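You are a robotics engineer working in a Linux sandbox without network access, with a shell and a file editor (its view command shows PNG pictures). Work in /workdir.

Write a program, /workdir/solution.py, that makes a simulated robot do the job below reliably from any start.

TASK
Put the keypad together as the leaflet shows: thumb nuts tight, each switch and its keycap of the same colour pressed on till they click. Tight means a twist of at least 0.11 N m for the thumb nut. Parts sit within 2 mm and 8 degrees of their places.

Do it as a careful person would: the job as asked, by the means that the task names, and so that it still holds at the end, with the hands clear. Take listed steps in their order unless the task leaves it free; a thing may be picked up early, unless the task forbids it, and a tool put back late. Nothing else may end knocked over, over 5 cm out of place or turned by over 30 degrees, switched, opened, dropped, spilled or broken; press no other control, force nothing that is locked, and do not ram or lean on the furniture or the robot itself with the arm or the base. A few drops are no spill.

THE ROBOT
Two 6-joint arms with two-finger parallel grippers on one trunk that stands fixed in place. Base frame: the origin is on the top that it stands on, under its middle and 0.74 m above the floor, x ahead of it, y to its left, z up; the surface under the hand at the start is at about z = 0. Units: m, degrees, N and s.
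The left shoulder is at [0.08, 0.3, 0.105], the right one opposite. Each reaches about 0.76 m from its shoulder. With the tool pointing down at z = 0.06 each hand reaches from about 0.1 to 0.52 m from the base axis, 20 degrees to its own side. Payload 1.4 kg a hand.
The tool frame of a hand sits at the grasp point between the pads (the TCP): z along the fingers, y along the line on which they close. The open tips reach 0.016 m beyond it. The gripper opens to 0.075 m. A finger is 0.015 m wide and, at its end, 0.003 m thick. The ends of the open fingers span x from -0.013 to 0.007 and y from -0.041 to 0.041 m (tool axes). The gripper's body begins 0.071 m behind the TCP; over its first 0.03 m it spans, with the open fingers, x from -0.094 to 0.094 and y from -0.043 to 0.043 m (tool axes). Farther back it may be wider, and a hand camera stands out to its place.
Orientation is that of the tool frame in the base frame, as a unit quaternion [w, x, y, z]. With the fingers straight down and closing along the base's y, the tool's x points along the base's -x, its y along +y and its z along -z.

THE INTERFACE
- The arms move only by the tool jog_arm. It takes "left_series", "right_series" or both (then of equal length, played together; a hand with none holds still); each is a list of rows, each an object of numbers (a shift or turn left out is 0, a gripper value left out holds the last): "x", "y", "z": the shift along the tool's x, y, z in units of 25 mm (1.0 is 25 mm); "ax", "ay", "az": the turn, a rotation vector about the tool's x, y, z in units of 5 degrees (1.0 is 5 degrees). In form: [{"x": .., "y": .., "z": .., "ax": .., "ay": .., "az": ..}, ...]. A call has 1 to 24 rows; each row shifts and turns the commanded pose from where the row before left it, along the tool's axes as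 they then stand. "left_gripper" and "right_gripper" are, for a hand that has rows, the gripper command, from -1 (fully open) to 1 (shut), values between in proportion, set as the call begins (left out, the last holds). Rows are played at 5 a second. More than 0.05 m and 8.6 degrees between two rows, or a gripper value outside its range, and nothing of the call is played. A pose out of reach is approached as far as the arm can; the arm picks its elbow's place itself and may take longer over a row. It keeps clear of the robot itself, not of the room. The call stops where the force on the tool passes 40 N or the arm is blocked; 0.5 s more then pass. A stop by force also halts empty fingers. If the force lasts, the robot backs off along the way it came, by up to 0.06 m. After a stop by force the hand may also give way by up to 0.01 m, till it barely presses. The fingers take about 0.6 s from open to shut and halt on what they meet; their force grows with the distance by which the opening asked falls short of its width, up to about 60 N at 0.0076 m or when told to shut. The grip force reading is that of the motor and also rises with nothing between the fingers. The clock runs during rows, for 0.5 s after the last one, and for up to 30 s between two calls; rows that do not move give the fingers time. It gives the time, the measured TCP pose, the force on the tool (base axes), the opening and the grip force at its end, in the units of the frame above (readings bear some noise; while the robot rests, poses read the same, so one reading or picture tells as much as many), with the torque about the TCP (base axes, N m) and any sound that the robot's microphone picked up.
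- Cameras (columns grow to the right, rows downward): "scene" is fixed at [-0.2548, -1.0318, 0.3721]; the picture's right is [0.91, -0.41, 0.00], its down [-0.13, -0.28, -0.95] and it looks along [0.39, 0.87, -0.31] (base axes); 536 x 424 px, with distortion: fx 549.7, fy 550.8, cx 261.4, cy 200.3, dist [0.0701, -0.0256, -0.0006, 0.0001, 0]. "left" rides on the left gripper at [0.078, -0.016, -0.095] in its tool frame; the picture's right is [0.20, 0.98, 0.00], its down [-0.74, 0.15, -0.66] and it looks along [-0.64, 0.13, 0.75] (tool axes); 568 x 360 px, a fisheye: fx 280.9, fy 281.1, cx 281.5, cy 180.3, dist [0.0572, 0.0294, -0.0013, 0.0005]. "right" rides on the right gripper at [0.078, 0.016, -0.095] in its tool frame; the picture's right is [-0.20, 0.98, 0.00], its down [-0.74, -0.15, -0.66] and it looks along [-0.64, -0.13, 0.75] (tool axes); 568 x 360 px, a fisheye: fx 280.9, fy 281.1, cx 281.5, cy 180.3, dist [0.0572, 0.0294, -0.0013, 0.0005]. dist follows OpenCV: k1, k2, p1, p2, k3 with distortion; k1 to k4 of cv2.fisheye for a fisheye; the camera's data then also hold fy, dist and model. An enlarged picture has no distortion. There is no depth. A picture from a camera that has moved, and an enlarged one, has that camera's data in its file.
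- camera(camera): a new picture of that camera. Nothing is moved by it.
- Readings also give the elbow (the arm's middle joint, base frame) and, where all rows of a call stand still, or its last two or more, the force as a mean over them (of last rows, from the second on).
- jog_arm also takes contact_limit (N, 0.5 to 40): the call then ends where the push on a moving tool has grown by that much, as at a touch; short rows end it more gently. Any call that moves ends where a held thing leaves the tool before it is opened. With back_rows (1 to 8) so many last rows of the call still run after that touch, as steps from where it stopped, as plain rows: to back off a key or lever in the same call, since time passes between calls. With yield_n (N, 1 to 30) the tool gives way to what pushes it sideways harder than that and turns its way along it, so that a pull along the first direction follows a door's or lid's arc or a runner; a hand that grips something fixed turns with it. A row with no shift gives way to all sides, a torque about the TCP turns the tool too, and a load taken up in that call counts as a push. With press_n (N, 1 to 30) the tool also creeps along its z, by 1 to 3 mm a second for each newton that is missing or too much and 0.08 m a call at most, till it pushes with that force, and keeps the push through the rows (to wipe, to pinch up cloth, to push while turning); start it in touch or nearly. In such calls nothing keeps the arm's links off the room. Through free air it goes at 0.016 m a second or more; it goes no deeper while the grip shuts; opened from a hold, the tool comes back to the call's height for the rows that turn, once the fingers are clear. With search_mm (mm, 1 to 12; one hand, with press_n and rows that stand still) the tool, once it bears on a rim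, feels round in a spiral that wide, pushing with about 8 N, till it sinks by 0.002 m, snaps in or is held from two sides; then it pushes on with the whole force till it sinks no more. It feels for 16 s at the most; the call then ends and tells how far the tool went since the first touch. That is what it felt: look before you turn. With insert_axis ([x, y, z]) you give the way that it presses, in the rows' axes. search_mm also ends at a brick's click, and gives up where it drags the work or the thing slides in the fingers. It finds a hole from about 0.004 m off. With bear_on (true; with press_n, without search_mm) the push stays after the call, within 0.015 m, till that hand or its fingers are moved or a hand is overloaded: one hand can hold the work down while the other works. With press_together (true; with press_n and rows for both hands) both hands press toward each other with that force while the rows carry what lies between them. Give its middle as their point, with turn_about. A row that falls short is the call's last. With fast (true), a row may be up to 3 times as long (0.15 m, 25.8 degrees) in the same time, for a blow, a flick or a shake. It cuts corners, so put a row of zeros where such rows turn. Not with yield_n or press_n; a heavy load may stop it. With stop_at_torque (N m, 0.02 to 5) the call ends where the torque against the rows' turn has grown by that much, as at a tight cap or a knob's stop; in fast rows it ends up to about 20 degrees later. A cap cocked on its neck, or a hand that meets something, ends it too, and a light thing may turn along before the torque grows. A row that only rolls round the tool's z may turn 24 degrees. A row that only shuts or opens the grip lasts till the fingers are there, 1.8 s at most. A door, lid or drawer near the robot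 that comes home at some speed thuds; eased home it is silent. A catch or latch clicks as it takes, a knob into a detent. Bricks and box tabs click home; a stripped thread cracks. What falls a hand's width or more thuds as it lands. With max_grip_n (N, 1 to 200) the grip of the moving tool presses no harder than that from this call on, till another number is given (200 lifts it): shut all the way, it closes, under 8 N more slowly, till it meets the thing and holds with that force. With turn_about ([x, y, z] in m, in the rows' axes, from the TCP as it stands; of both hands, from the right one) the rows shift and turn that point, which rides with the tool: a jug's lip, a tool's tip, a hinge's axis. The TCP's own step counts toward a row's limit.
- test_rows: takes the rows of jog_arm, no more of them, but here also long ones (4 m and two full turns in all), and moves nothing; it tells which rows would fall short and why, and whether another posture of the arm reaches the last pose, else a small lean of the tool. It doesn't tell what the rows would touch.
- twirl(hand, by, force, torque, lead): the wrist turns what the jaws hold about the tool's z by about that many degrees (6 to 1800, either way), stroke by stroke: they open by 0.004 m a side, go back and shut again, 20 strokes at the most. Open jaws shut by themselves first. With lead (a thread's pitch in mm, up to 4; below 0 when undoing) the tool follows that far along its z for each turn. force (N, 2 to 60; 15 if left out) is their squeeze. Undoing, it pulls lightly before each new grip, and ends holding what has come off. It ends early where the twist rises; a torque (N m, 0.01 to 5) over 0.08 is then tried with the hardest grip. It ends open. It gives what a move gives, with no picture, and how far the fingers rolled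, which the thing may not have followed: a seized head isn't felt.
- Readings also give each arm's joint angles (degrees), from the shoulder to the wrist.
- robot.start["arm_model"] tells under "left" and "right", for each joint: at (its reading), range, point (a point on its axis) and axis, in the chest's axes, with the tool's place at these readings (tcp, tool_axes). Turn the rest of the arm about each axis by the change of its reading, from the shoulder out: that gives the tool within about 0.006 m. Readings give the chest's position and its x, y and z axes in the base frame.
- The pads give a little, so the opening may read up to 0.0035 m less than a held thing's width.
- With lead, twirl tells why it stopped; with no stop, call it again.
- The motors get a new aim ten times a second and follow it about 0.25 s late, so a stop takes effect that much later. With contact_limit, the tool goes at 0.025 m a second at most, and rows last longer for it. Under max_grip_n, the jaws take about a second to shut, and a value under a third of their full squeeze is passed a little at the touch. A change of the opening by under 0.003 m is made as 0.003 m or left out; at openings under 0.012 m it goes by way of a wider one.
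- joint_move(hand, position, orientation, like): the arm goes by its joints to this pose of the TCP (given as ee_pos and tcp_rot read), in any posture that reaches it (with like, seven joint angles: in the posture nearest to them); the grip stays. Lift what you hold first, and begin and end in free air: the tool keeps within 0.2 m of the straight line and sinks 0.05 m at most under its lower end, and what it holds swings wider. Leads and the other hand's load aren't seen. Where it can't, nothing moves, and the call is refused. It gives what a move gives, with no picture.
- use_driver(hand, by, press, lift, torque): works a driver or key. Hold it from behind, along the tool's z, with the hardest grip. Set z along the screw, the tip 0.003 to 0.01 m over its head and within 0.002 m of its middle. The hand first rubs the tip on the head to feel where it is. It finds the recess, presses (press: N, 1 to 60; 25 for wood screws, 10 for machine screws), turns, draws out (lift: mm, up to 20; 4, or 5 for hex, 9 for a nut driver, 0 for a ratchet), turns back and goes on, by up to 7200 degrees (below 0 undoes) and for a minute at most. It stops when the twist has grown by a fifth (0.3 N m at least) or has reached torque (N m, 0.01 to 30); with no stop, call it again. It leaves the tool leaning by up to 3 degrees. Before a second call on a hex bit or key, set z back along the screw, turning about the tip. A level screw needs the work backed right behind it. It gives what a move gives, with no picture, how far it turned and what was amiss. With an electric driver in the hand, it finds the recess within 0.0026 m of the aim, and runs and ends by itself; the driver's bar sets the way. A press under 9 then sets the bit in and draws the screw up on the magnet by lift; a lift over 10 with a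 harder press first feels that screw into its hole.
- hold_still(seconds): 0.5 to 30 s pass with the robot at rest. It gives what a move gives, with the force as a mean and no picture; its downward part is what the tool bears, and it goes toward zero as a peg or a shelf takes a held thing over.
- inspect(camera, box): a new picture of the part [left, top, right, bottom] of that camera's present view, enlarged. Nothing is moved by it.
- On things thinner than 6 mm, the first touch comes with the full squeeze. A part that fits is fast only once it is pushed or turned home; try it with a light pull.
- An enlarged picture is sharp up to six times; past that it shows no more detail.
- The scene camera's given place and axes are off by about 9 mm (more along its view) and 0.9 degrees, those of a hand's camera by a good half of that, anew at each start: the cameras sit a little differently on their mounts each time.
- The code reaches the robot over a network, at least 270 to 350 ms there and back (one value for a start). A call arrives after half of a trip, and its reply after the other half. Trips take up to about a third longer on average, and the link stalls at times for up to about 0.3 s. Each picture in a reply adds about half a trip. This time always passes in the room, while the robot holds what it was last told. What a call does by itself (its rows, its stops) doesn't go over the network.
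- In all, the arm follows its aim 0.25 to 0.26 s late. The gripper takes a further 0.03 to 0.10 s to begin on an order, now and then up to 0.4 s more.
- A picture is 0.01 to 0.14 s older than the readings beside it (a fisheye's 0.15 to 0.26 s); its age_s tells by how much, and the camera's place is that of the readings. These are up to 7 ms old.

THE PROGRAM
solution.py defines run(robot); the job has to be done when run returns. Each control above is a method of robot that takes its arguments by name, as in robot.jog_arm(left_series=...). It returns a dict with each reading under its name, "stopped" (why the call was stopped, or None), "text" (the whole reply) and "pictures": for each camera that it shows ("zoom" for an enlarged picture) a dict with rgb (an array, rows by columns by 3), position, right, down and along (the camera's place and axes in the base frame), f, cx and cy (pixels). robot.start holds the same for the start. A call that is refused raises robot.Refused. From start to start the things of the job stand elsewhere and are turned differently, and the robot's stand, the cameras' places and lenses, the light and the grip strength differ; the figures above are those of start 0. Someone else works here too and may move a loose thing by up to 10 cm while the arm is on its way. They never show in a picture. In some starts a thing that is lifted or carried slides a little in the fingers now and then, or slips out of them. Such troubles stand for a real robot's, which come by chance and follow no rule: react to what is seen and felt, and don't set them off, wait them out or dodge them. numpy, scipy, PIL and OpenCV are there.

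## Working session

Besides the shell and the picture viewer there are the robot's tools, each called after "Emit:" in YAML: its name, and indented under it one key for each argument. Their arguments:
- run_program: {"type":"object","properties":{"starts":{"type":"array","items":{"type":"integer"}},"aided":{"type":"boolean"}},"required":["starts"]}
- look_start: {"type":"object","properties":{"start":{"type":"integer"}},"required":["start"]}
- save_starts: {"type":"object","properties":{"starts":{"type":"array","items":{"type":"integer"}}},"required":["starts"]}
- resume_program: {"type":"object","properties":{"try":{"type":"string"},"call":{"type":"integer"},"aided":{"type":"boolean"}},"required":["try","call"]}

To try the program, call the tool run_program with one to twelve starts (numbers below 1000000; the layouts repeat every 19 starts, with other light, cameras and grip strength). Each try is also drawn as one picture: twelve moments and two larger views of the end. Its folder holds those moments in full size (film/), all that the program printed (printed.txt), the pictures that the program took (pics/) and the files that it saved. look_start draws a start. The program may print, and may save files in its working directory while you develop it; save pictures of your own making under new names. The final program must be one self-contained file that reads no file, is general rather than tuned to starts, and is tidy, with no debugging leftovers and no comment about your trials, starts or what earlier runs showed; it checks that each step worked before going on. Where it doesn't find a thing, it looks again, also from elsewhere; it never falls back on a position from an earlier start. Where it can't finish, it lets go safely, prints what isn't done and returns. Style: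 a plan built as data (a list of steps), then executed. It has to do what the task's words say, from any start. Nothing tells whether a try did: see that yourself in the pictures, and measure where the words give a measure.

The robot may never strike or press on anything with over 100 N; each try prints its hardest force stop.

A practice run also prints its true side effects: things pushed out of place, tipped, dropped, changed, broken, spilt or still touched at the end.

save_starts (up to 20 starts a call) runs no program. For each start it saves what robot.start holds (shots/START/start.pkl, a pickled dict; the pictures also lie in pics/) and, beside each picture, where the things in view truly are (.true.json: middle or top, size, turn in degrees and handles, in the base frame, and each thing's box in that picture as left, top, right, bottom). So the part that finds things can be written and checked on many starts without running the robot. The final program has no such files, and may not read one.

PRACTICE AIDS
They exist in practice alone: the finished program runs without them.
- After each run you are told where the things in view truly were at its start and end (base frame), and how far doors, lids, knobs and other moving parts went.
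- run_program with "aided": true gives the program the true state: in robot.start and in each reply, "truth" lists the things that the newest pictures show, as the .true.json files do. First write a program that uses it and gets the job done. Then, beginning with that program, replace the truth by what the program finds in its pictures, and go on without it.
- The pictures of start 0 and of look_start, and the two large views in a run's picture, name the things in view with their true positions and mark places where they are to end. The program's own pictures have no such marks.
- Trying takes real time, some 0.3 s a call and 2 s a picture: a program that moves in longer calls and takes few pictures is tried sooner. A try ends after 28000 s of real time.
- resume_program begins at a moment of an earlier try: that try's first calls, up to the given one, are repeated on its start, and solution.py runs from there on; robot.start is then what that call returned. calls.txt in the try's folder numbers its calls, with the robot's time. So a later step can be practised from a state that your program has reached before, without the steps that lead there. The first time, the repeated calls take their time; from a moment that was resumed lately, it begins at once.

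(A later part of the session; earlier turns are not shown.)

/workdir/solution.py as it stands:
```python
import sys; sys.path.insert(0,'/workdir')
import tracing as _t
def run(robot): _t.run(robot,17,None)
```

```bash
cd /workdir && wc -l src/*.py && cat build.sh && cat head.txt && cat src/j_hands.py
```

```text
   100 src/a_geom.py
   197 src/b_shapes.py
   246 src/c_fit.py
    73 src/d_chain.py
   334 src/e_arm.py
   190 src/f_find.py
   240 src/g_room.py
   317 src/h_plan.py
   224 src/i_eyes.py
   351 src/j_hands.py
   213 src/k_job.py
  2485 total
#!/bin/bash
cd /workdir; cat head.txt src/*.py > solution.py; python -m py_compile solution.py && wc -l solution.py
"""Puts the keypad together: board and plate into the case, thumb nuts tight, switches and keycaps clicked on.

The job is PLAN, a list of steps. The parts are found by fitting their shapes to the pictures of the hands'
cameras, and are steered onto their seats by sight, since the arms' readings are not exact enough for that.
"""


# ---------------------------------------------------------------- what the hands do

STATIONS = [(azimuth, radius, height, roll) for azimuth in range(-75, 121, 15) for roll in (-90, 0, 90)
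            for radius, height in ((0.27, 0.15), (0.33, 0.11))]
AIMS = ((0, 0), (0.7, 0), (-0.7, 0), (0, 0.7), (0, -0.7))
LAG = 4.0
TWIST = 0.2
PITCH = 0.8


class Hands:
    """The things that the arms can do. Each raises Trouble where it finds that it didn't work."""

    def __init__(self, link, things):
        self.link, self.things, self.case = link, things, things[0]
        self.arms = [Arm(link, name) for name in ("left", "right")]
        self.room, self.awake = Room(self.arms), False
        self.planner, self.lookout = Planner(self.room, things), Lookout(self.room, things)

    # ---- getting about

    def go(self, arm, goal, space=None):
        """Go to a posture by a safe route."""
        load = load_points(arm.part.shape, arm.grip) if arm.part else None
        for route in itertools.islice((space or self.planner.space()).routes(arm, goal, arm.opening, load), 8):
            poses = arm.path(route)
            if not any(arm.shortfalls(poses)):
                arm.trace(poses)
                return
        raise Trouble(f"the {arm.name} arm finds no safe way")

    def park(self, arm):
        if np.abs(arm.q - arm.parking).max() > 8:
            self.go(arm, arm.parking)

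    def make_way(self, arm):
        self.park(next(other for other in self.arms if other is not arm))

    def permits(self, arm, poses, opening=None):
        """Whether the robot lets the tool take all these poses, with the fingers so far open."""
        if any(map(arm.cramped, poses)):
            self.make_way(arm)
            if opening and abs(arm.opening - opening) > 3 * MM:
                arm.open(opening)
        return all([arm.allowed(T) for T in poses])

    def travel(self, arm, T):
        """Bring the tool to a pose in free air, with the other arm out of the way."""
        self.make_way(arm)
        goal = arm.joints(T, 0)
        if goal is None:
            raise Trouble(f"a pose is out of the {arm.name} arm's reach")
        if np.any(np.greater(gap(arm.pose, T), (0.02, 10))):
            self.go(arm, goal)
        if gap(arm.pose, T)[0] > 0.05:
            raise Trouble(f"the {arm.name} arm didn't arrive")
        arm.move(T, rest=1)

    # ---- looking about

    def wake(self):
        """Draw the arms in, find how their cameras sit, and look over the whole table."""
        self.room.views = self.room.views or [HandView(arm.lens, arm) for arm in self.arms]
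        self.room.chart(self.things)
        for arm in self.arms:
            for azimuth in (0, -25, -50):
                if not arm.mount_known:
                    self.travel(arm, arm.station(azimuth, 0.24, 0.14))
                    arm.parking = arm.q if azimuth == 0 else arm.parking
                    arm.find_mount()
            if not arm.mount_known:
                raise Trouble(f"the {arm.name} camera doesn't make out its fingers")
        self.search(self.things, whole=True)
        self.planner.margin = 0.009
        space = self.planner.space()
        for arm in self.arms:
            postures = [arm.drawn_in(base, 0.23, 0) for base in (-25, -10, 0, 15)]
            arm.parking = min(postures, key=lambda q: round(space.risk(arm, q, 0.04) / 2))
        self.awake = True

    def search(self, things, whole=False):
        """Look from place after place, first near where they were, till these things are found."""
        points = GROUND[::5, ::5]
        reach = np.min([np.linalg.norm(points - arm.chain.foot, axis=-1) for arm in self.arms], 0)
        worth = 1.0 * ((reach > 0.07) & (reach < 0.62) & (points[..., 0] > -0.04))
        for thing in things:
            if thing.sighting and not thing.found:
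                worth *= 1 + 40 * np.exp(-0.5 * (np.linalg.norm(points - thing.middle, axis=-1) / 0.07) ** 2)
        stations = [(arm, T, arm.overlooks(T, points)) for arm in self.arms
                    for T in (arm.station(*station) for station in STATIONS)]
        self.lookout.no_parts.clear()
        for _ in range(36):
            missing = [thing for thing in things if not thing.found]
            if not missing and not whole:
                break
            space, weight = self.planner.space(), worth * np.where(self.room.tall[::5, ::5] < 0.15, 1, 0.15)
            gains = [(weight * shown).sum() / (1 + norm(T[:3, 3] - arm.pose[:3, 3])) for arm, T, shown in stations]
            safe = (k for k in np.argsort(gains)[::-1] if space.cost(stations[k][0], [stations[k][1]], 0.02) < 8)
            best = next(safe, None)
            if best is None or (not missing and gains[best] < 110):
                break
            arm, T, shown = stations.pop(best)
            with contextlib.suppress(Trouble):
                if not arm.part and arm.opening > 0.016:
                    arm.open(0.013)
                self.travel(arm, T)
                self.lookout.scan(arm)
                worth *= 1 - 0.9 * shown
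        self.room.chart(self.things, afresh=True)

    def find(self, things):
        """Those of the things whose places are known, looking for them if none is."""
        if not any(thing.found for thing in things):
            self.search(things[:1])
        if not any(thing.found for thing in things):
            raise Trouble(f"the {things[0]} isn't to be found")
        return [thing for thing in things if thing.found]

    # ---- picking up and putting down

    def approach(self, arm, thing, grasp):
        """Stand off from a thing and look at it; tell whether it lies as expected."""
        expected = grasp.on(resting(thing))
        self.planner.failed.append((arm, expected))
        self.travel(arm, expected @ shift(z=-STAND_OFF))
        arm.open(HANDLING[thing.kind].opening)
        thing.found = self.lookout.confirm(arm, thing)
        as_expected = thing.found and np.all(np.less(gap(expected, grasp.on(resting(thing))), (0.012, 12)))
        if thing.found and not as_expected:
            self.planner.failed.pop()
        return as_expected and arm.allowed(grasp.on(resting(thing)))

    def pick(self, arm, thing, grasp):
        """Take a thing that the hand stands off from, and lift it."""
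        handling = HANDLING[thing.kind]
        for back in (0.02, 0.007):
            expected = grasp.on(resting(thing))
            arm.settle(expected @ shift(z=-back), 1.5 * MM, 2)
            thing.found = self.lookout.confirm(arm, thing, 0.008, learn=False)
            if not thing.found or np.any(np.greater(gap(expected, grasp.on(resting(thing))), (0.008, 15))):
                raise Trouble(f"the {thing} isn't where it was")
        T = grasp.on(resting(thing))
        thing.untouched = False
        arm.settle(T)
        if gap(arm.pose, T)[0] > 0.007:
            raise Trouble(f"the fingers don't get to the {thing}")
        grip = inv(arm.pose) @ resting(thing)
        if abs(T[2, 1]) > 0.12:  # canted fingers would wedge it against the table
            arm.shut(12)
            arm.move(raised(arm.pose, 5 * MM))
        arm.shut(handling.squeeze)
        if not -6 < arm.opening / MM - handling.width < 4:
            raise Trouble(f"the fingers didn't close on the {thing}")
        middle, across = apply(grip, thing.shape.middle), grip[:3, :3] @ rot(Z * grasp.yaw * DEG) @ Y
        squared = swing(across, Y) @ grip[:3, :3] if thing.kind in SMALL else grip[:3, :3]
        arm.part, arm.grip = thing, pose(squared, middle * (1, 0, 1) - squared @ thing.shape.middle)
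        arm.rise(0.015 if thing is self.case else 0.028)
        self.lookout.check_grip(arm)
        self.planner.failed.pop()

    def lower(self, arm, P):
        """Let the held part down toward a pose till something bears it. Gives how far the tool then lags (mm)."""
        tool = P @ inv(arm.grip)
        sent = arm.pose[2, 3]
        while tool[2, 3] - 0.01 < arm.pose[2, 3] < sent + LAG * MM:
            sent -= 2 * MM
            arm.move(raised(blend(arm.pose, at_height(tool, arm.pose[2, 3]), 0.3), -2 * MM))
        return (arm.pose[2, 3] - sent) / MM

    def let_go(self, arm, lag=0.0):
        """Stop pushing, open and draw back."""
        if lag > 1:
            arm.move(raised(arm.pose, (lag - 1) * MM))
        if arm.part:
            arm.part.left_by(arm)
        arm.part = None
        arm.open(arm.opening + 0.012)
        arm.rise(0.03)

    def put_down(self, arm, P):
        T = P @ inv(arm.grip)
        self.travel(arm, raised(T, 0.02))
        arm.settle(raised(T, 0.006), 2 * MM, 2)
        lag = self.lower(arm, P)
        if arm.part.kind in SMALL and angle(P[:3, 2], Z) > UPRIGHT:
            with contextlib.suppress(Trouble):
                self.roll_upright(arm, lag)
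        self.let_go(arm, lag)

    def roll_upright(self, arm, lag):
        """Hold a tilted part lightly and drag it over the table till it has turned upright between the pads."""
        arm.shut(3)
        tilts = []
        for _ in range(8):
            start, down = arm.read, np.clip(7 - lag, 0, 2)
            way = (-6 * unit((arm.pose @ arm.grip)[:3, 2] * (1, 1, 0)) - down * Z) * MM
            arm.trace([pose(p=way * share) @ start for share in (0, 0.5, 1)], rest=1)
            lag += down + (arm.read - start)[2, 3] / MM
            self.lookout.check_grip(arm)
            tilts.append(angle((arm.pose @ arm.grip)[:3, 2], Z))
            if tilts[-1] < UPRIGHT or (len(tilts) > 3 and tilts[-1] > tilts[-4] - 5):
                break

    # ---- working on the keypad

    def miss(self, arm, site):
        """The held part's pose seen from its site, and how far it is to the side and over it (mm)."""
        self.lookout.sight(arm, afresh=False)
        Q = inv(self.case.T @ site) @ arm.pose @ arm.grip
        ends = np.outer((-1, 1), X) * 0.8 * arm.part.shape.corners[:, 0].max() * (arm.part.kind != "nut")
        return Q, np.linalg.norm((apply(Q, ends) - ends)[:, :2], axis=1).max() / MM, Q[2, 3] / MM

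    def seat(self, arm, site):
        """Bring the held part onto its site. Gives the tool's lag there, or None if the case or the grip changed."""
        part, handling, before = arm.part, HANDLING[arm.part.kind], self.case.T @ site @ inv(arm.grip)
        aside = shift(y=0.04 * np.sign(apply(inv(self.case.T), arm.chain.foot)[1]) * (part.kind == "plate"))
        self.travel(arm, raised(self.case.T @ aside @ site, (handling.rim + 15) * MM) @ inv(arm.grip))
        self.lookout.sight(arm)
        if np.any(np.greater(gap(before, self.case.T @ site @ inv(arm.grip)), (0.02, 8))):
            return None
        for height in (15, 7)[part.kind != "plate":]:
            arm.move(self.case.T @ site @ shift(z=(handling.rim + height) * MM) @ inv(arm.grip), rest=1)
        self.link.clicked = False
        for aim in AIMS:
            sideways = inv(site) @ inv(self.case.T) @ arm.pose
            lag = self.feed(arm, site @ pose(p=sideways[:3, :2] @ aim * (MM, MM, 0)))
            if lag is not None and (part.kind != "nut" or self.catches(arm, site, lag)):
                return lag
        raise Trouble(f"the {part} doesn't go onto its seat")

    def feed(self, arm, site):
        """Steer the held part down by sight, easing off whenever it bears on the rim askew.

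        Gives the tool's lag (mm) once the part is in, or None with the part lifted off again.
        """
        handling, sent = HANDLING[arm.part.kind], np.inf
        for look in range(22):
            Q, aside, over = self.miss(arm, site)
            free, caught = over > handling.rim + 1.2, over < handling.rim - 1.5
            sent = over if free or not look else min(sent, over)
            lag, centred = over - sent, caught or aside < handling.play + 0.02 * look
            if over < handling.rest + 1.6 and (lag > 2.5 or over < handling.rest - 1.5):
                return lag
            if lag > 6.5:
                break
            if centred:
                down = np.clip(over - handling.rim - 0.5, 2.5, 4) + 1.5 * caught
            else:
                down = np.clip(over - handling.rim - 0.8 * aside, 0, 4) + min(2 - lag, 0)
            sent -= down
            beyond = 0 if centred else -0.4 * MM * unit(Q[:3, 3] * (1, 1, 0))
            step = pose(blend(Q, np.eye(4), 0.8 if free else 0.3)[:3, :3], beyond + (over - down) * MM * Z)
            arm.move(self.case.T @ site @ step @ inv(arm.grip), rest=1)
        if arm.part.kind == "nut" and over < handling.rim + 0.5:
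            return lag
        arm.move(raised(arm.pose, (lag + 6) * MM), rest=1)
        return None

    def catches(self, arm, site, lag):
        """Turn a nut that is pressed on its stud; tell whether it has sunk or withstands a light pull."""
        start, N = arm.pose, arm.pose @ arm.grip
        first, last = self.planner.arc(self.planner.seating_space(), arm, self.case.T @ site)[1:3]
        arm.trace([arm.aim(N @ turn(Z, -degrees) @ inv(arm.grip)) for degrees in np.arange(0, first - last, 8)])
        over = self.miss(arm, site)[2]
        if over < HANDLING["nut"].rest - 0.4:
            return True
        arm.move(raised(arm.pose, (lag + 6) * MM), rest=1)
        caught = self.miss(arm, site)[2] < over + 1
        arm.move(raised(arm.pose, -6 * MM) if caught else raised(start, 5 * MM))
        return caught

    def press_home(self, arm):
        """Push a part down till it clicks or a firm push is spent, then ease off without pulling."""
        calls = 0
        try:
            while not self.link.clicked and calls < 3:
                calls += 1
                arm.press(30, 10)
                if arm.force[2] > 27:
                    break
            if not self.link.clicked and arm.force[2] < 32:
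                arm.move(raised(arm.pose, -5 * MM), step=0.002, rest=2, may_stop=True)
        finally:
            for _ in range(calls + 1):
                if arm.force[2] > 14:
                    arm.press(6, 11)

    def tap(self, part):
        """Push a key down with the tips of the shut fingers."""
        rise = part.shape.corners[:, 2].max() - HANDLING[part.kind].tip * MM
        ways = self.planner.ranked(self.planner.space(), raised(part.T, rise),
                                   itertools.product(self.arms, grasps(part.kind)),
                                   lambda arm, grasp: abs(grasp.lean) / 4 + softness(arm, part.T))
        for _, arm, grasp in ways:
            if self.permits(arm, [raised(part.T, rise) @ grasp.T]):
                break
        else:
            raise Trouble(f"the {part} is out of reach")
        arm.shut(30)
        for height in (0.015, 0.006):
            self.travel(arm, raised(part.T, rise + height) @ grasp.T)
            self.lookout.sight(arm, afresh=height > 0.01)
        arm.settle(raised(part.T, rise + 0.002) @ grasp.T, tries=2)
        self.press_home(arm)
        arm.rise(0.02)
        arm.open(HANDLING[part.kind].opening)
        return arm

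    def screw_down(self, arm, nut, in_hand):
        """Turn a nut on its stud stroke by stroke, till it takes a twist well over the one asked."""
        handling, idle = HANDLING["nut"], [0.05]
        first, last = self.planner.arc(self.planner.seating_space(), arm, nut.T)[1:3]

        def hold(degrees):
            return nut.T @ Grasp("nut", degrees).T

        def turned():
            return first - 90 + wrap(heading(-(inv(nut.T) @ arm.pose)[:3, 0]) - first + 90)

        def sweep(start, end, **options):
            turns = np.linspace(start, end, int(abs(end - start) / 8.1) + 2)
            return arm.trace([arm.aim(hold(degrees)) for degrees in turns], **options)

        if not in_hand:
            self.travel(arm, raised(hold(first), 0.025))
            arm.open(handling.opening)
        for stroke in range(int(3600 / (first - last))):
            if stroke or not in_hand:
                if stroke % 3 == in_hand:
                    arm.play([STILL])
                    self.lookout.sight(arm, nut, afresh=not stroke)
                arm.settle(hold(first), tries=3)
            arm.shut(200)
            if not 0.012 < arm.opening < 0.021:
                raise Trouble("the fingers didn't close on the nut")
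            start = turned()
            stiff = sweep(start, last, may_stop=True, stop_at_torque=0.1) or arm.twist > np.median(idle) + 0.08
            idle += [arm.twist] * (not stiff)
            for degrees in turned() - np.arange(0, 42, 3) if stiff else ():
                if arm.twist < np.median(idle) + TWIST and degrees > last - 12:
                    sweep(degrees, degrees - 3)
            tight = arm.twist >= np.median(idle) + TWIST
            height = nut.site[2, 3] / MM - PITCH * (start - turned()) / 360
            nut.site = at_height(nut.site, max(height, handling.seat) * MM)
            arm.open(handling.opening)
            if tight:
                return
            sweep(turned(), first)
        raise Trouble("the nut doesn't get tight")
```

```bash
cd /workdir && cat src/k_job.py
```

```text
# ---------------------------------------------------------------- the job

@dataclass(frozen=True)
class Step:
    """What is done to which part, and where along the case (mm)."""
    action: str
    kind: str
    colour: str = None
    x: float = 0.0

    def __str__(self):
        return " ".join(filter(None, (self.action, "the", self.colour, self.kind)))


PLAN = [Step("stand", "case"),
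        Step("lay", "board"),
        Step("lay", "plate"),
        *(Step("tighten", "nut", "brass", x) for x in STUDS),
        *(Step("click", "switch", colour, x) for colour, x in zip(COLOURS, HOLES)),
        *(Step("click", "keycap", colour, x) for colour, x in zip(COLOURS, HOLES))]
TRIES = 8
MISHAPS = (Trouble, ArithmeticError, LookupError, TypeError, ValueError, cv2.error)


class Job:
    """Carries out steps. An action goes on from whatever state a trouble has left."""

    def __init__(self, robot, plan):
        self.plan, self.things = plan, [Thing(step.kind, step.colour) for step in plan]
        self.case, self.link = self.things[0], Link(robot)
        self.hands = Hands(self.link, self.things)
        self.planner, self.lookout = self.hands.planner, self.hands.lookout
        self.placed = {}

    def do(self, step):
        """Try a step till it has worked; tell whether it has."""
        for _ in range(TRIES):
            try:
                getattr(self, step.action)(step)
                return True
            except MISHAPS as trouble:
                print(f"{step}: {trouble}")
                self.recover()
        return False

    def recover(self):
        """Take stock of what the hands hold, and get them clear."""
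        for arm in self.hands.arms:
            with contextlib.suppress(*MISHAPS):
                arm.play([STILL] * 2)
                if arm.part and arm.opening < 0.003:
                    arm.part.left_by(arm)
                    arm.part.found, arm.part = False, None
                if not arm.part and arm.pose[2, 3] < 0.06:
                    self.hands.let_go(arm)
                elif arm.pose[2, 3] < 0.06:
                    arm.rise(0.02)
                if arm.part and (arm.part is self.case or not arm.grip_score):
                    self.put_aside(arm)

    def put_aside(self, arm, step=None):
        """Put the held part down on the table, ready for its step."""
        if arm.part is self.case:
            return self.hands.put_down(arm, self.planner.on_floor(self.case))
        for _ in range(TRIES):
            P = self.planner.put_down_pose(arm, step or self.plan[self.things.index(arm.part)])
            if self.hands.permits(arm, [P @ inv(arm.grip)]):
                return self.hands.put_down(arm, P)
        raise Trouble(f"there is no way to put the {arm.part} down")

    def stand(self, step):
        """Find everything, and see to it that the case stands where all of it can be worked on."""
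        if not self.hands.awake:
            self.hands.wake()
        self.hands.find([self.case])
        self.move_case(self.plan[self.plan.index(step) + 1:])

    def move_case(self, steps):
        """Set the case where these steps are better in reach, if there is such a place; tell whether there is."""
        for arm in self.hands.arms:
            if arm.part:
                self.put_aside(arm)
        move = self.planner.case_move(steps)
        if move:
            arm, grasp, goal = move
            poses = [grasp.on(resting(self.case)), grasp.on(goal)]
            if not self.hands.permits(arm, poses, HANDLING["case"].opening):
                raise Trouble("the case can't be held that way")
            if not self.hands.approach(arm, self.case, grasp):
                raise Trouble("the case isn't where it was")
            self.hands.pick(arm, self.case, grasp)
            self.hands.put_down(arm, goal)
            self.lookout.sight(arm)
        return bool(move)

    def choose(self, step):
        """The loose part to take for a step, and the arm and grasp for it."""
        loose = [thing for thing in self.things if (thing.kind, thing.colour) == (step.kind, step.colour)
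                 and thing.site is None]
        for thing, arm, grasp in itertools.islice(self.planner.choices(step, self.hands.find(loose)), 120):
            if self.hands.permits(arm, [grasp.on(self.planner.on_floor(thing))], HANDLING[thing.kind].opening):
                return thing, arm, grasp
        for thing in loose:
            thing.found = False
        raise Trouble("there is no way to take it")

    def fetch(self, step):
        """The arm that holds the step's part, after picking it up if need be."""
        for _ in range(6):
            for arm in self.hands.arms:
                if arm.part:
                    return arm
            thing, arm, grasp = self.choose(step)
            if self.hands.approach(arm, thing, grasp):
                self.hands.pick(arm, thing, grasp)
        raise Trouble("it isn't where it was")

    def bring(self, step):
        """Get the step's part onto its seat, by way of other places if need be. Gives the tool's lag there."""
        relays = 0
        for _ in range(TRIES):
            self.hands.find([self.case])
            least = self.planner.least(step, self.case.T)
            if least == np.inf:
                if not self.move_case(self.plan[self.plan.index(step):]):
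                    raise Trouble("its seat is out of reach")
                continue
            arm = self.fetch(step)
            cost, site, poses = self.planner.ending(self.planner.seating_space(), arm, step, arm.grip, self.case.T)
            if site is None or (relays < 2 and cost > DETOUR + least):
                relays += 1
                self.put_aside(arm, step)
                continue
            if not self.hands.permits(arm, poses):
                continue
            lag = self.hands.seat(arm, site)
            if lag is not None:
                part, arm.part = arm.part, None
                part.case, part.site = self.case, raised(site, HANDLING[step.kind].rest * MM)
                self.placed[step] = arm, part
                return lag
        raise Trouble("it can't be brought to its seat")

    def check(self, step, aside, tilt):
        """See that the step's part lies on its seat, and give its height over it (mm). Else it is loose again."""
        arm, part = self.placed[step]
        T, view = self.lookout.locate_on_case(arm, part)
        if T is not None:
            off = (T[:3, 3] - site_of(step)[:3, 3]) / MM
            if norm(off[:2]) < aside and gap(T, part.site)[1] < tilt:
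                return off[2]
        part.seen(view, part.T if T is None else self.case.T @ T, moved=True)
        part.site, part.found, part.stops = None, T is not None, 0
        del self.placed[step]
        raise Trouble("it doesn't lie on its seat")

    def lay(self, step):
        if step not in self.placed:
            lag = self.bring(step)
            self.hands.let_go(self.placed[step][0], lag)
        self.check(step, 1.3, 2.0)

    def tighten(self, step):
        in_hand = step not in self.placed
        if in_hand:
            self.bring(step)
        else:
            self.check(step, 2.0, 8.0)
        arm, nut = self.placed[step]
        while nut.stops < 2:
            self.hands.screw_down(arm, nut, in_hand)
            in_hand, nut.stops = False, nut.stops + 1
            self.hands.let_go(arm)
            height = self.check(step, 2.0, 8.0)
            nut.site = at_height(nut.site, site_of(step)[2, 3] + (height > 1.8) * height * MM)
            if height <= 1.8:
                return
        raise Trouble("it is tight but not down")

    def click(self, step):
        if step not in self.placed:
            self.bring(step)
            arm = self.placed[step][0]
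            arm.shut(200)
            self.hands.press_home(arm)
            self.hands.let_go(arm)
        part = self.placed[step][1]
        self.check(step, 2.0, 8.0)
        if not self.link.clicked:
            self.placed[step] = self.hands.tap(part), part
            self.check(step, 2.0, 8.0)
        if not self.link.clicked:
            raise Trouble("it hasn't clicked")
        part.site = at_height(part.site, site_of(step)[2, 3])

    def withdraw(self):
        """Put down whatever is held and take the hands away."""
        for arm in self.hands.arms:
            with contextlib.suppress(*MISHAPS):
                if arm.part:
                    self.put_aside(arm)
        for arm in self.hands.arms:
            with contextlib.suppress(*MISHAPS):
                self.hands.park(arm)


def run(robot):
    job = Job(robot, PLAN)
    undone = list(itertools.dropwhile(job.do, PLAN))
    job.withdraw()
    print("Not done: " + ", ".join(map(str, undone)) if undone else "The keypad is put together.")
```

```bash
cd /workdir && cat src/i_eyes.py
```

```text
# ---------------------------------------------------------------- keeping track of the things

NUDGES = ((0, 0), (3, 0), (-3, 0), (6, 0), (-6, 0), (0, 3), (0, -3))


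@functools.lru_cache(None)
def faint(kind):
    """A part's shape as a piece of the keypad, where a small part's edges count for less."""
    shape = copy.copy(SHAPES[kind])
    if kind in SMALL:
        shape.weight, shape.cue = shape.weight / 4, np.full(len(shape.cue), "")
    return shape


def colour_of(view, kind, T):
    hue = hue_of(view, kind, T)
    return "brass" if kind == "nut" else min(COLOURS, key=lambda colour: abs(HUES[colour] - hue))


def refit_small(view, thing, T, hiders):
    """Glare and shade can hide a part's colour, so its edges alone will do where it is just as expected."""
    kind, shape = thing.kind, thing.shape
    set_tint(view, thing.hue)
    starts = [shift(x * MM, y * MM) @ T for x, y in ((0, 0), (2, 2), (2, -2), (-2, 2), (-2, -2))]
    fits = [best_fit(view, shape, starts, (2.5, 1.5, 0.8, 0.4), hiders)]
    fits[0].score = likeness(view, kind, fits[0])
    if fits[0].score < 0.88:
        fits.append(recognise(view, thing.hue, apply(T, shape.middle), [kind], hiders)[1])
    fits = [fit for fit in fits if fit.score > 0.3 and colour_of(view, kind, fit.T) == thing.colour]
    if not any(fit.score > 0.88 for fit in fits):
        fits.append(best_fit(view, shape, starts, (1.5, 0.8, 0.4), hiders, ((1.5 * MM,) * 3, (1, 1, 2))))
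        fits[-1].score *= min(1.0, 0.72 + 0.45 * filled(view, kind, fits[-1].T)) / USUAL_SCORE[kind] * 0.97
    return max(fits, key=lambda fit: fit.score - 0.01 * min(gap(thing.alike(fit.T, T), T)[1], 12))


def refit(view, thing, T, hiders=(), shape=None, spreads=((5 * MM,) * 3, (1.5, 1.5, 3))):
    """Fit a thing that should be near T. The score is about 1 where it is there."""
    kind, shape, hiders = thing.kind, shape or thing.shape, view.hiders + list(hiders)
    if kind in SMALL:
        fit = refit_small(view, thing, T, hiders)
    else:
        starts = [T @ shift(x * MM, y * MM) for x, y in NUDGES]
        fit = best_fit(view, shape, starts, (2.5, 1.5, 1, 0.5), hiders, spreads)
        if fit.score < 0.88 * USUAL_SCORE[kind] and angle(T[:3, 2], Z) < 10:
            starts = [T @ shift(x * MM, y * MM) for x in (-8, 0, 8) for y in range(-15, 16, 6)]
            starts = [fit.T, best_fit(view, shape, starts, (9, 7, 5, 3, 2, 1, 0.5), hiders, spreads).T,
                      *match_long(view, kind, shape, T, 0.045, range(-12, 13, 3))]
            fit = best_fit(view, shape, starts, (4, 3, 2, 1, 0.5), hiders, spreads)
            starts = [fit.T @ shift(x * MM) for x in HOLES[1:4] - HOLES[2]]
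            fit = best_fit(view, shape, starts, (2.5, 1.5, 1, 0.5), hiders, spreads)
        fit.score *= min(1.0, fit.seen / 100) / USUAL_SCORE[kind]
    fit.T = thing.alike(fit.T, T)
    return fit


class Lookout:
    """Finds the things in the pictures of the hands' cameras."""

    def __init__(self, room, things):
        self.room, self.things, self.case = room, things, things[0]
        self.calibration, self.no_parts = Calibration(room.arms), []

    def model(self, thing, without=None):
        """A thing's shape; that of the case includes what has been put on it."""
        parts = [part for part in self.things if part.site is not None and part is not without and thing is self.case]
        return joined([(thing.shape, np.eye(4)), *((faint(part.kind), part.site) for part in parts)])

    def note(self, thing, view, fit, learn=True):
        """Take a fit for the thing's place, and learn from it about the arm."""
        middle = apply(fit.T, thing.shape.middle)
        thing.seen(view, fit.T, moved=not thing.found or norm(middle - thing.middle) > 0.045)
        height = None
        if thing.kind in LARGE:
            first = self.room.first_seen.get(thing.kind)
            if first is None or (thing.untouched and norm(first.middle - middle) > 0.15):
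                first = self.room.first_seen[thing.kind] = copy.copy(thing)
            height = 0.0 if thing is self.case else STAND if first.key is thing.key else None
            first.sighting = thing.sighting if first.key is thing.key else first.sighting
        if learn:
            self.calibration.add(view, fit, thing.shape.middle, thing.key, height)

    def studs(self):
        return [apply(self.case.T, (x * MM, 0, 0.018)) for x in STUDS if self.case.found]

    def confirm(self, arm, thing, margin=0.02, learn=True):
        """Look closely where a thing should be, and tell whether it is there."""
        shape = self.model(thing)
        view = arm.look(apply(thing.T, shape.corners), margin)
        fit = refit(view, thing, thing.T, shape=shape)
        there = fit.score > (0.7 if thing.kind in LARGE else 0.62)
        if there:
            self.note(thing, view, fit, learn)
        return there

    def scan(self, arm):
        """Look from where the arm stands for whatever is missing."""
        view = arm.look()
        self.room.views.append(view)
        for thing in self.things:
            if thing.kind in LARGE and thing.site is None and thing is not arm.part:
                view.refresh()
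                if not thing.found:
                    self._seek_long(view, thing)
                elif sum(sighting[0] is arm and sighting[-1] is not None for sighting in self.calibration.sightings) < 4:
                    index, _ = visible_edges(view, thing.shape, thing.T, view.hiders)
                    if thing.shape.weight[index].sum() > 480 and norm(thing.middle - view.eye[:3, 3]) < 0.42:
                        self.confirm(arm, thing, 0.03)
        self.room.chart(self.things)
        accounted = []
        for hue, outline in blobs(view):
            view.refresh()
            self._seek_small(view, hue, view.on_level(outline.mean(0), 0.009), accounted)
        view.smoothed.clear()

    def _seek_long(self, view, thing):
        kind, shape = thing.kind, self.model(thing)
        ahead = pose(p=view.on_level(view.size / 2, 0.0 if thing is self.case else STAND))
        starts = [T for T in match_long(view, kind, shape, ahead, 0.26, range(0, 180, 5))
                  if T[0, 3] > 0 and (self.room.tall[cells(T[:3, 3])] < 0.15 or T[0, 3] < LEAFLETS_FROM)]
        fit = best_fit(view, shape, starts, (10, 8, 6, 4, 2.5), view.hiders, ((0.03,) * 3, (5, 5, 10)))
        if fit.score > 0.48 and fit.seen > 300:
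            view = view.arm.look(apply(fit.T, shape.corners), 0.015)
            starts = [fit.T @ turn(Z, yaw) @ shift(x * MM) for yaw in range(0, 360, SYMMETRY[kind] // 2)
                      for x in (0, -9.5, 9.5, -19, 19)]
            fit = best_fit(view, shape, starts, (8, 6, 4, 3, 2, 1, 0.5), view.hiders, ((0.03,) * 3, (5, 5, 10)))
            plausible = fit.seen > 300 and angle(fit.T[:3, 2], Z) < 20 and abs(fit.T[2, 3]) < 0.06
            if plausible and fit.score > 0.75 * USUAL_SCORE[kind] and beats_chance(view, shape, fit):
                self.note(thing, view, fit)
                for nut, stud in itertools.product(self.things if thing is self.case else (), self.studs()):
                    if nut.kind == "nut" and nut.found and nut.site is None and norm(nut.middle - stud) < 0.045:
                        nut.found = False

    def _seek_small(self, view, hue, place, accounted):
        """Make out a coloured patch, unless it is known or can't be a missing part."""
        alike = [thing for thing in self.things if thing.hue is not None and abs(thing.hue - hue) < 24]

        def shows_at(point, within):
            return norm(view.project(point) - view.project(place)) < within * view.scale(place)

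        known = [thing for thing in alike if thing.found and shows_at(thing.middle, 0.012)]
        accounted += known
        if (known or all(thing.found for thing in alike) or self.room.tall[cells(place)] > 0.06 * on_table(view, place)
                or (25 < hue < 55 and any(shows_at(stud, 0.015) for stud in self.studs()))
                or sum(norm(place - other) < 0.02 for other in self.no_parts) > 1):
            return
        view = view.arm.look(place, 0.022)
        kind, fit = recognise(view, hue, place)
        if fit.score < 0.72:
            self.no_parts.append(place)
            return
        colour, middle = colour_of(view, kind, fit.T), apply(fit.T, SHAPES[kind].middle)
        loose = [thing for thing in self.things if (thing.kind, thing.colour) == (kind, colour)
                 and thing not in accounted and thing is not view.arm.part]
        same = [thing for thing in loose if thing.found and norm(thing.middle - middle) < 0.05]
        for thing in (same or [thing for thing in loose if not thing.found])[:1]:
            accounted.append(thing)
            if thing.site is None:
                self.note(thing, view, fit)

    def check_grip(self, arm, view=None):
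        """See how the held part lies in the fingers; in a given picture, if it still lies about as it did."""
        part = arm.part
        if view:
            view = view.empty_handed()
            if part.hue is not None:
                set_tint(view, part.hue)
            T = view.tool @ arm.grip
            fit = fit_shape([view], part.shape, T, (0.8, 0.4), view.hiders, (T, (0.3 * MM,) * 3, (0.3,) * 3))
            if fit.score > 0.85 * arm.grip_score:
                arm.grip = inv(view.tool) @ fit.T
                return
        view = arm.look(apply(arm.pose @ arm.grip, part.shape.corners), 0.008).empty_handed()
        shape, arm.grip_score = self.model(part), 0.0
        fit = refit(view, part, view.tool @ arm.grip, shape=shape)
        grip = inv(view.tool) @ fit.T
        astray = np.abs(apply(grip, shape.middle) - PAD)[1:].max()
        least, farthest = (0.55, 0.05) if part.kind in LARGE else (0.45, 0.016)
        if fit.score < least or astray > farthest:
            raise Trouble(f"the {part} can't be made out in the fingers")
        arm.grip, arm.grip_score = grip, fit_shape([view], shape, fit.T, (0.4,), view.hiders).score

    def sight(self, arm, part=None, afresh=True):
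        """See where the case is, with a part on it left out, and how the held part lies."""
        shape, C = self.model(self.case, part), self.case.T
        view = arm.look(apply(C, shape.corners), 0.006)
        hiders = [(part.shape, part.T)] if part else []
        spreads = (3 * MM, 3 * MM, 1.5 * MM), (0.4, 0.4, 1)
        fit = fit_shape([view], shape, C, (2.5, 1.5, 1, 0.5), view.hiders + hiders, (C, *spreads))
        fit.score /= USUAL_SCORE["case"]
        if afresh or fit.score < 0.93 * self.case.score:
            fit = max(fit, refit(view, self.case, C, hiders, shape, spreads), key=lambda fit: fit.score)
        if fit.score < 0.62:
            self.case.found = False
            raise Trouble("the case isn't where it was")
        self.case.score = fit.score
        self.note(self.case, view, fit, learn=False)
        if arm.part:
            self.check_grip(arm, view)
        return view

    def locate_on_case(self, arm, part):
        """Where a part that was put on the case lies, in the case's frame; None if it doesn't show there."""
        view = self.sight(arm, part)
        eye = view.eye[:3, 3] * (1, 1, 0)
        view.hiders += [(other.shape, other.T) for other in self.things if other.site is not None and other.kind in SMALL
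                        and norm(other.middle * (1, 1, 0) - eye) < norm(part.middle * (1, 1, 0) - eye) - 0.005]
        hiders = [(self.model(self.case, part), self.case.T)]
        fit = refit(view, part, part.T, hiders)
        if part.kind in SMALL:
            seated = best_fit(view, part.shape, [raised(part.T, height * MM) for height in (0, 1.5, 3)], (1.2, 0.7, 0.4),
                              view.hiders + hiders, ((0.5 * MM, 0.5 * MM, 1.5 * MM), (1.5, 1.5, 3)))
            colour = min(1.0, filled(view, part.kind, seated.T) / 0.6)
            seated.score *= colour / USUAL_SCORE[part.kind]
            if arm.link.clicked and colour > 0.6:
                return part.site, view
            fit = seated if seated.score > 0.8 * fit.score else fit
        T = inv(self.case.T) @ fit.T
        if part.kind in SMALL:  # its bearing is seen better than its distance
            ray = unit(apply(T, part.shape.middle) - apply(inv(self.case.T), view.eye[:3, 3]))
            farther = (part.site - T)[:2, 3] @ ray[:2] / max(ray[:2] @ ray[:2], 0.15)
            T = pose(p=ray * np.clip(farther, -4 * MM, 4 * MM)) @ T
        return T if fit.score > 0.55 else None, view
```

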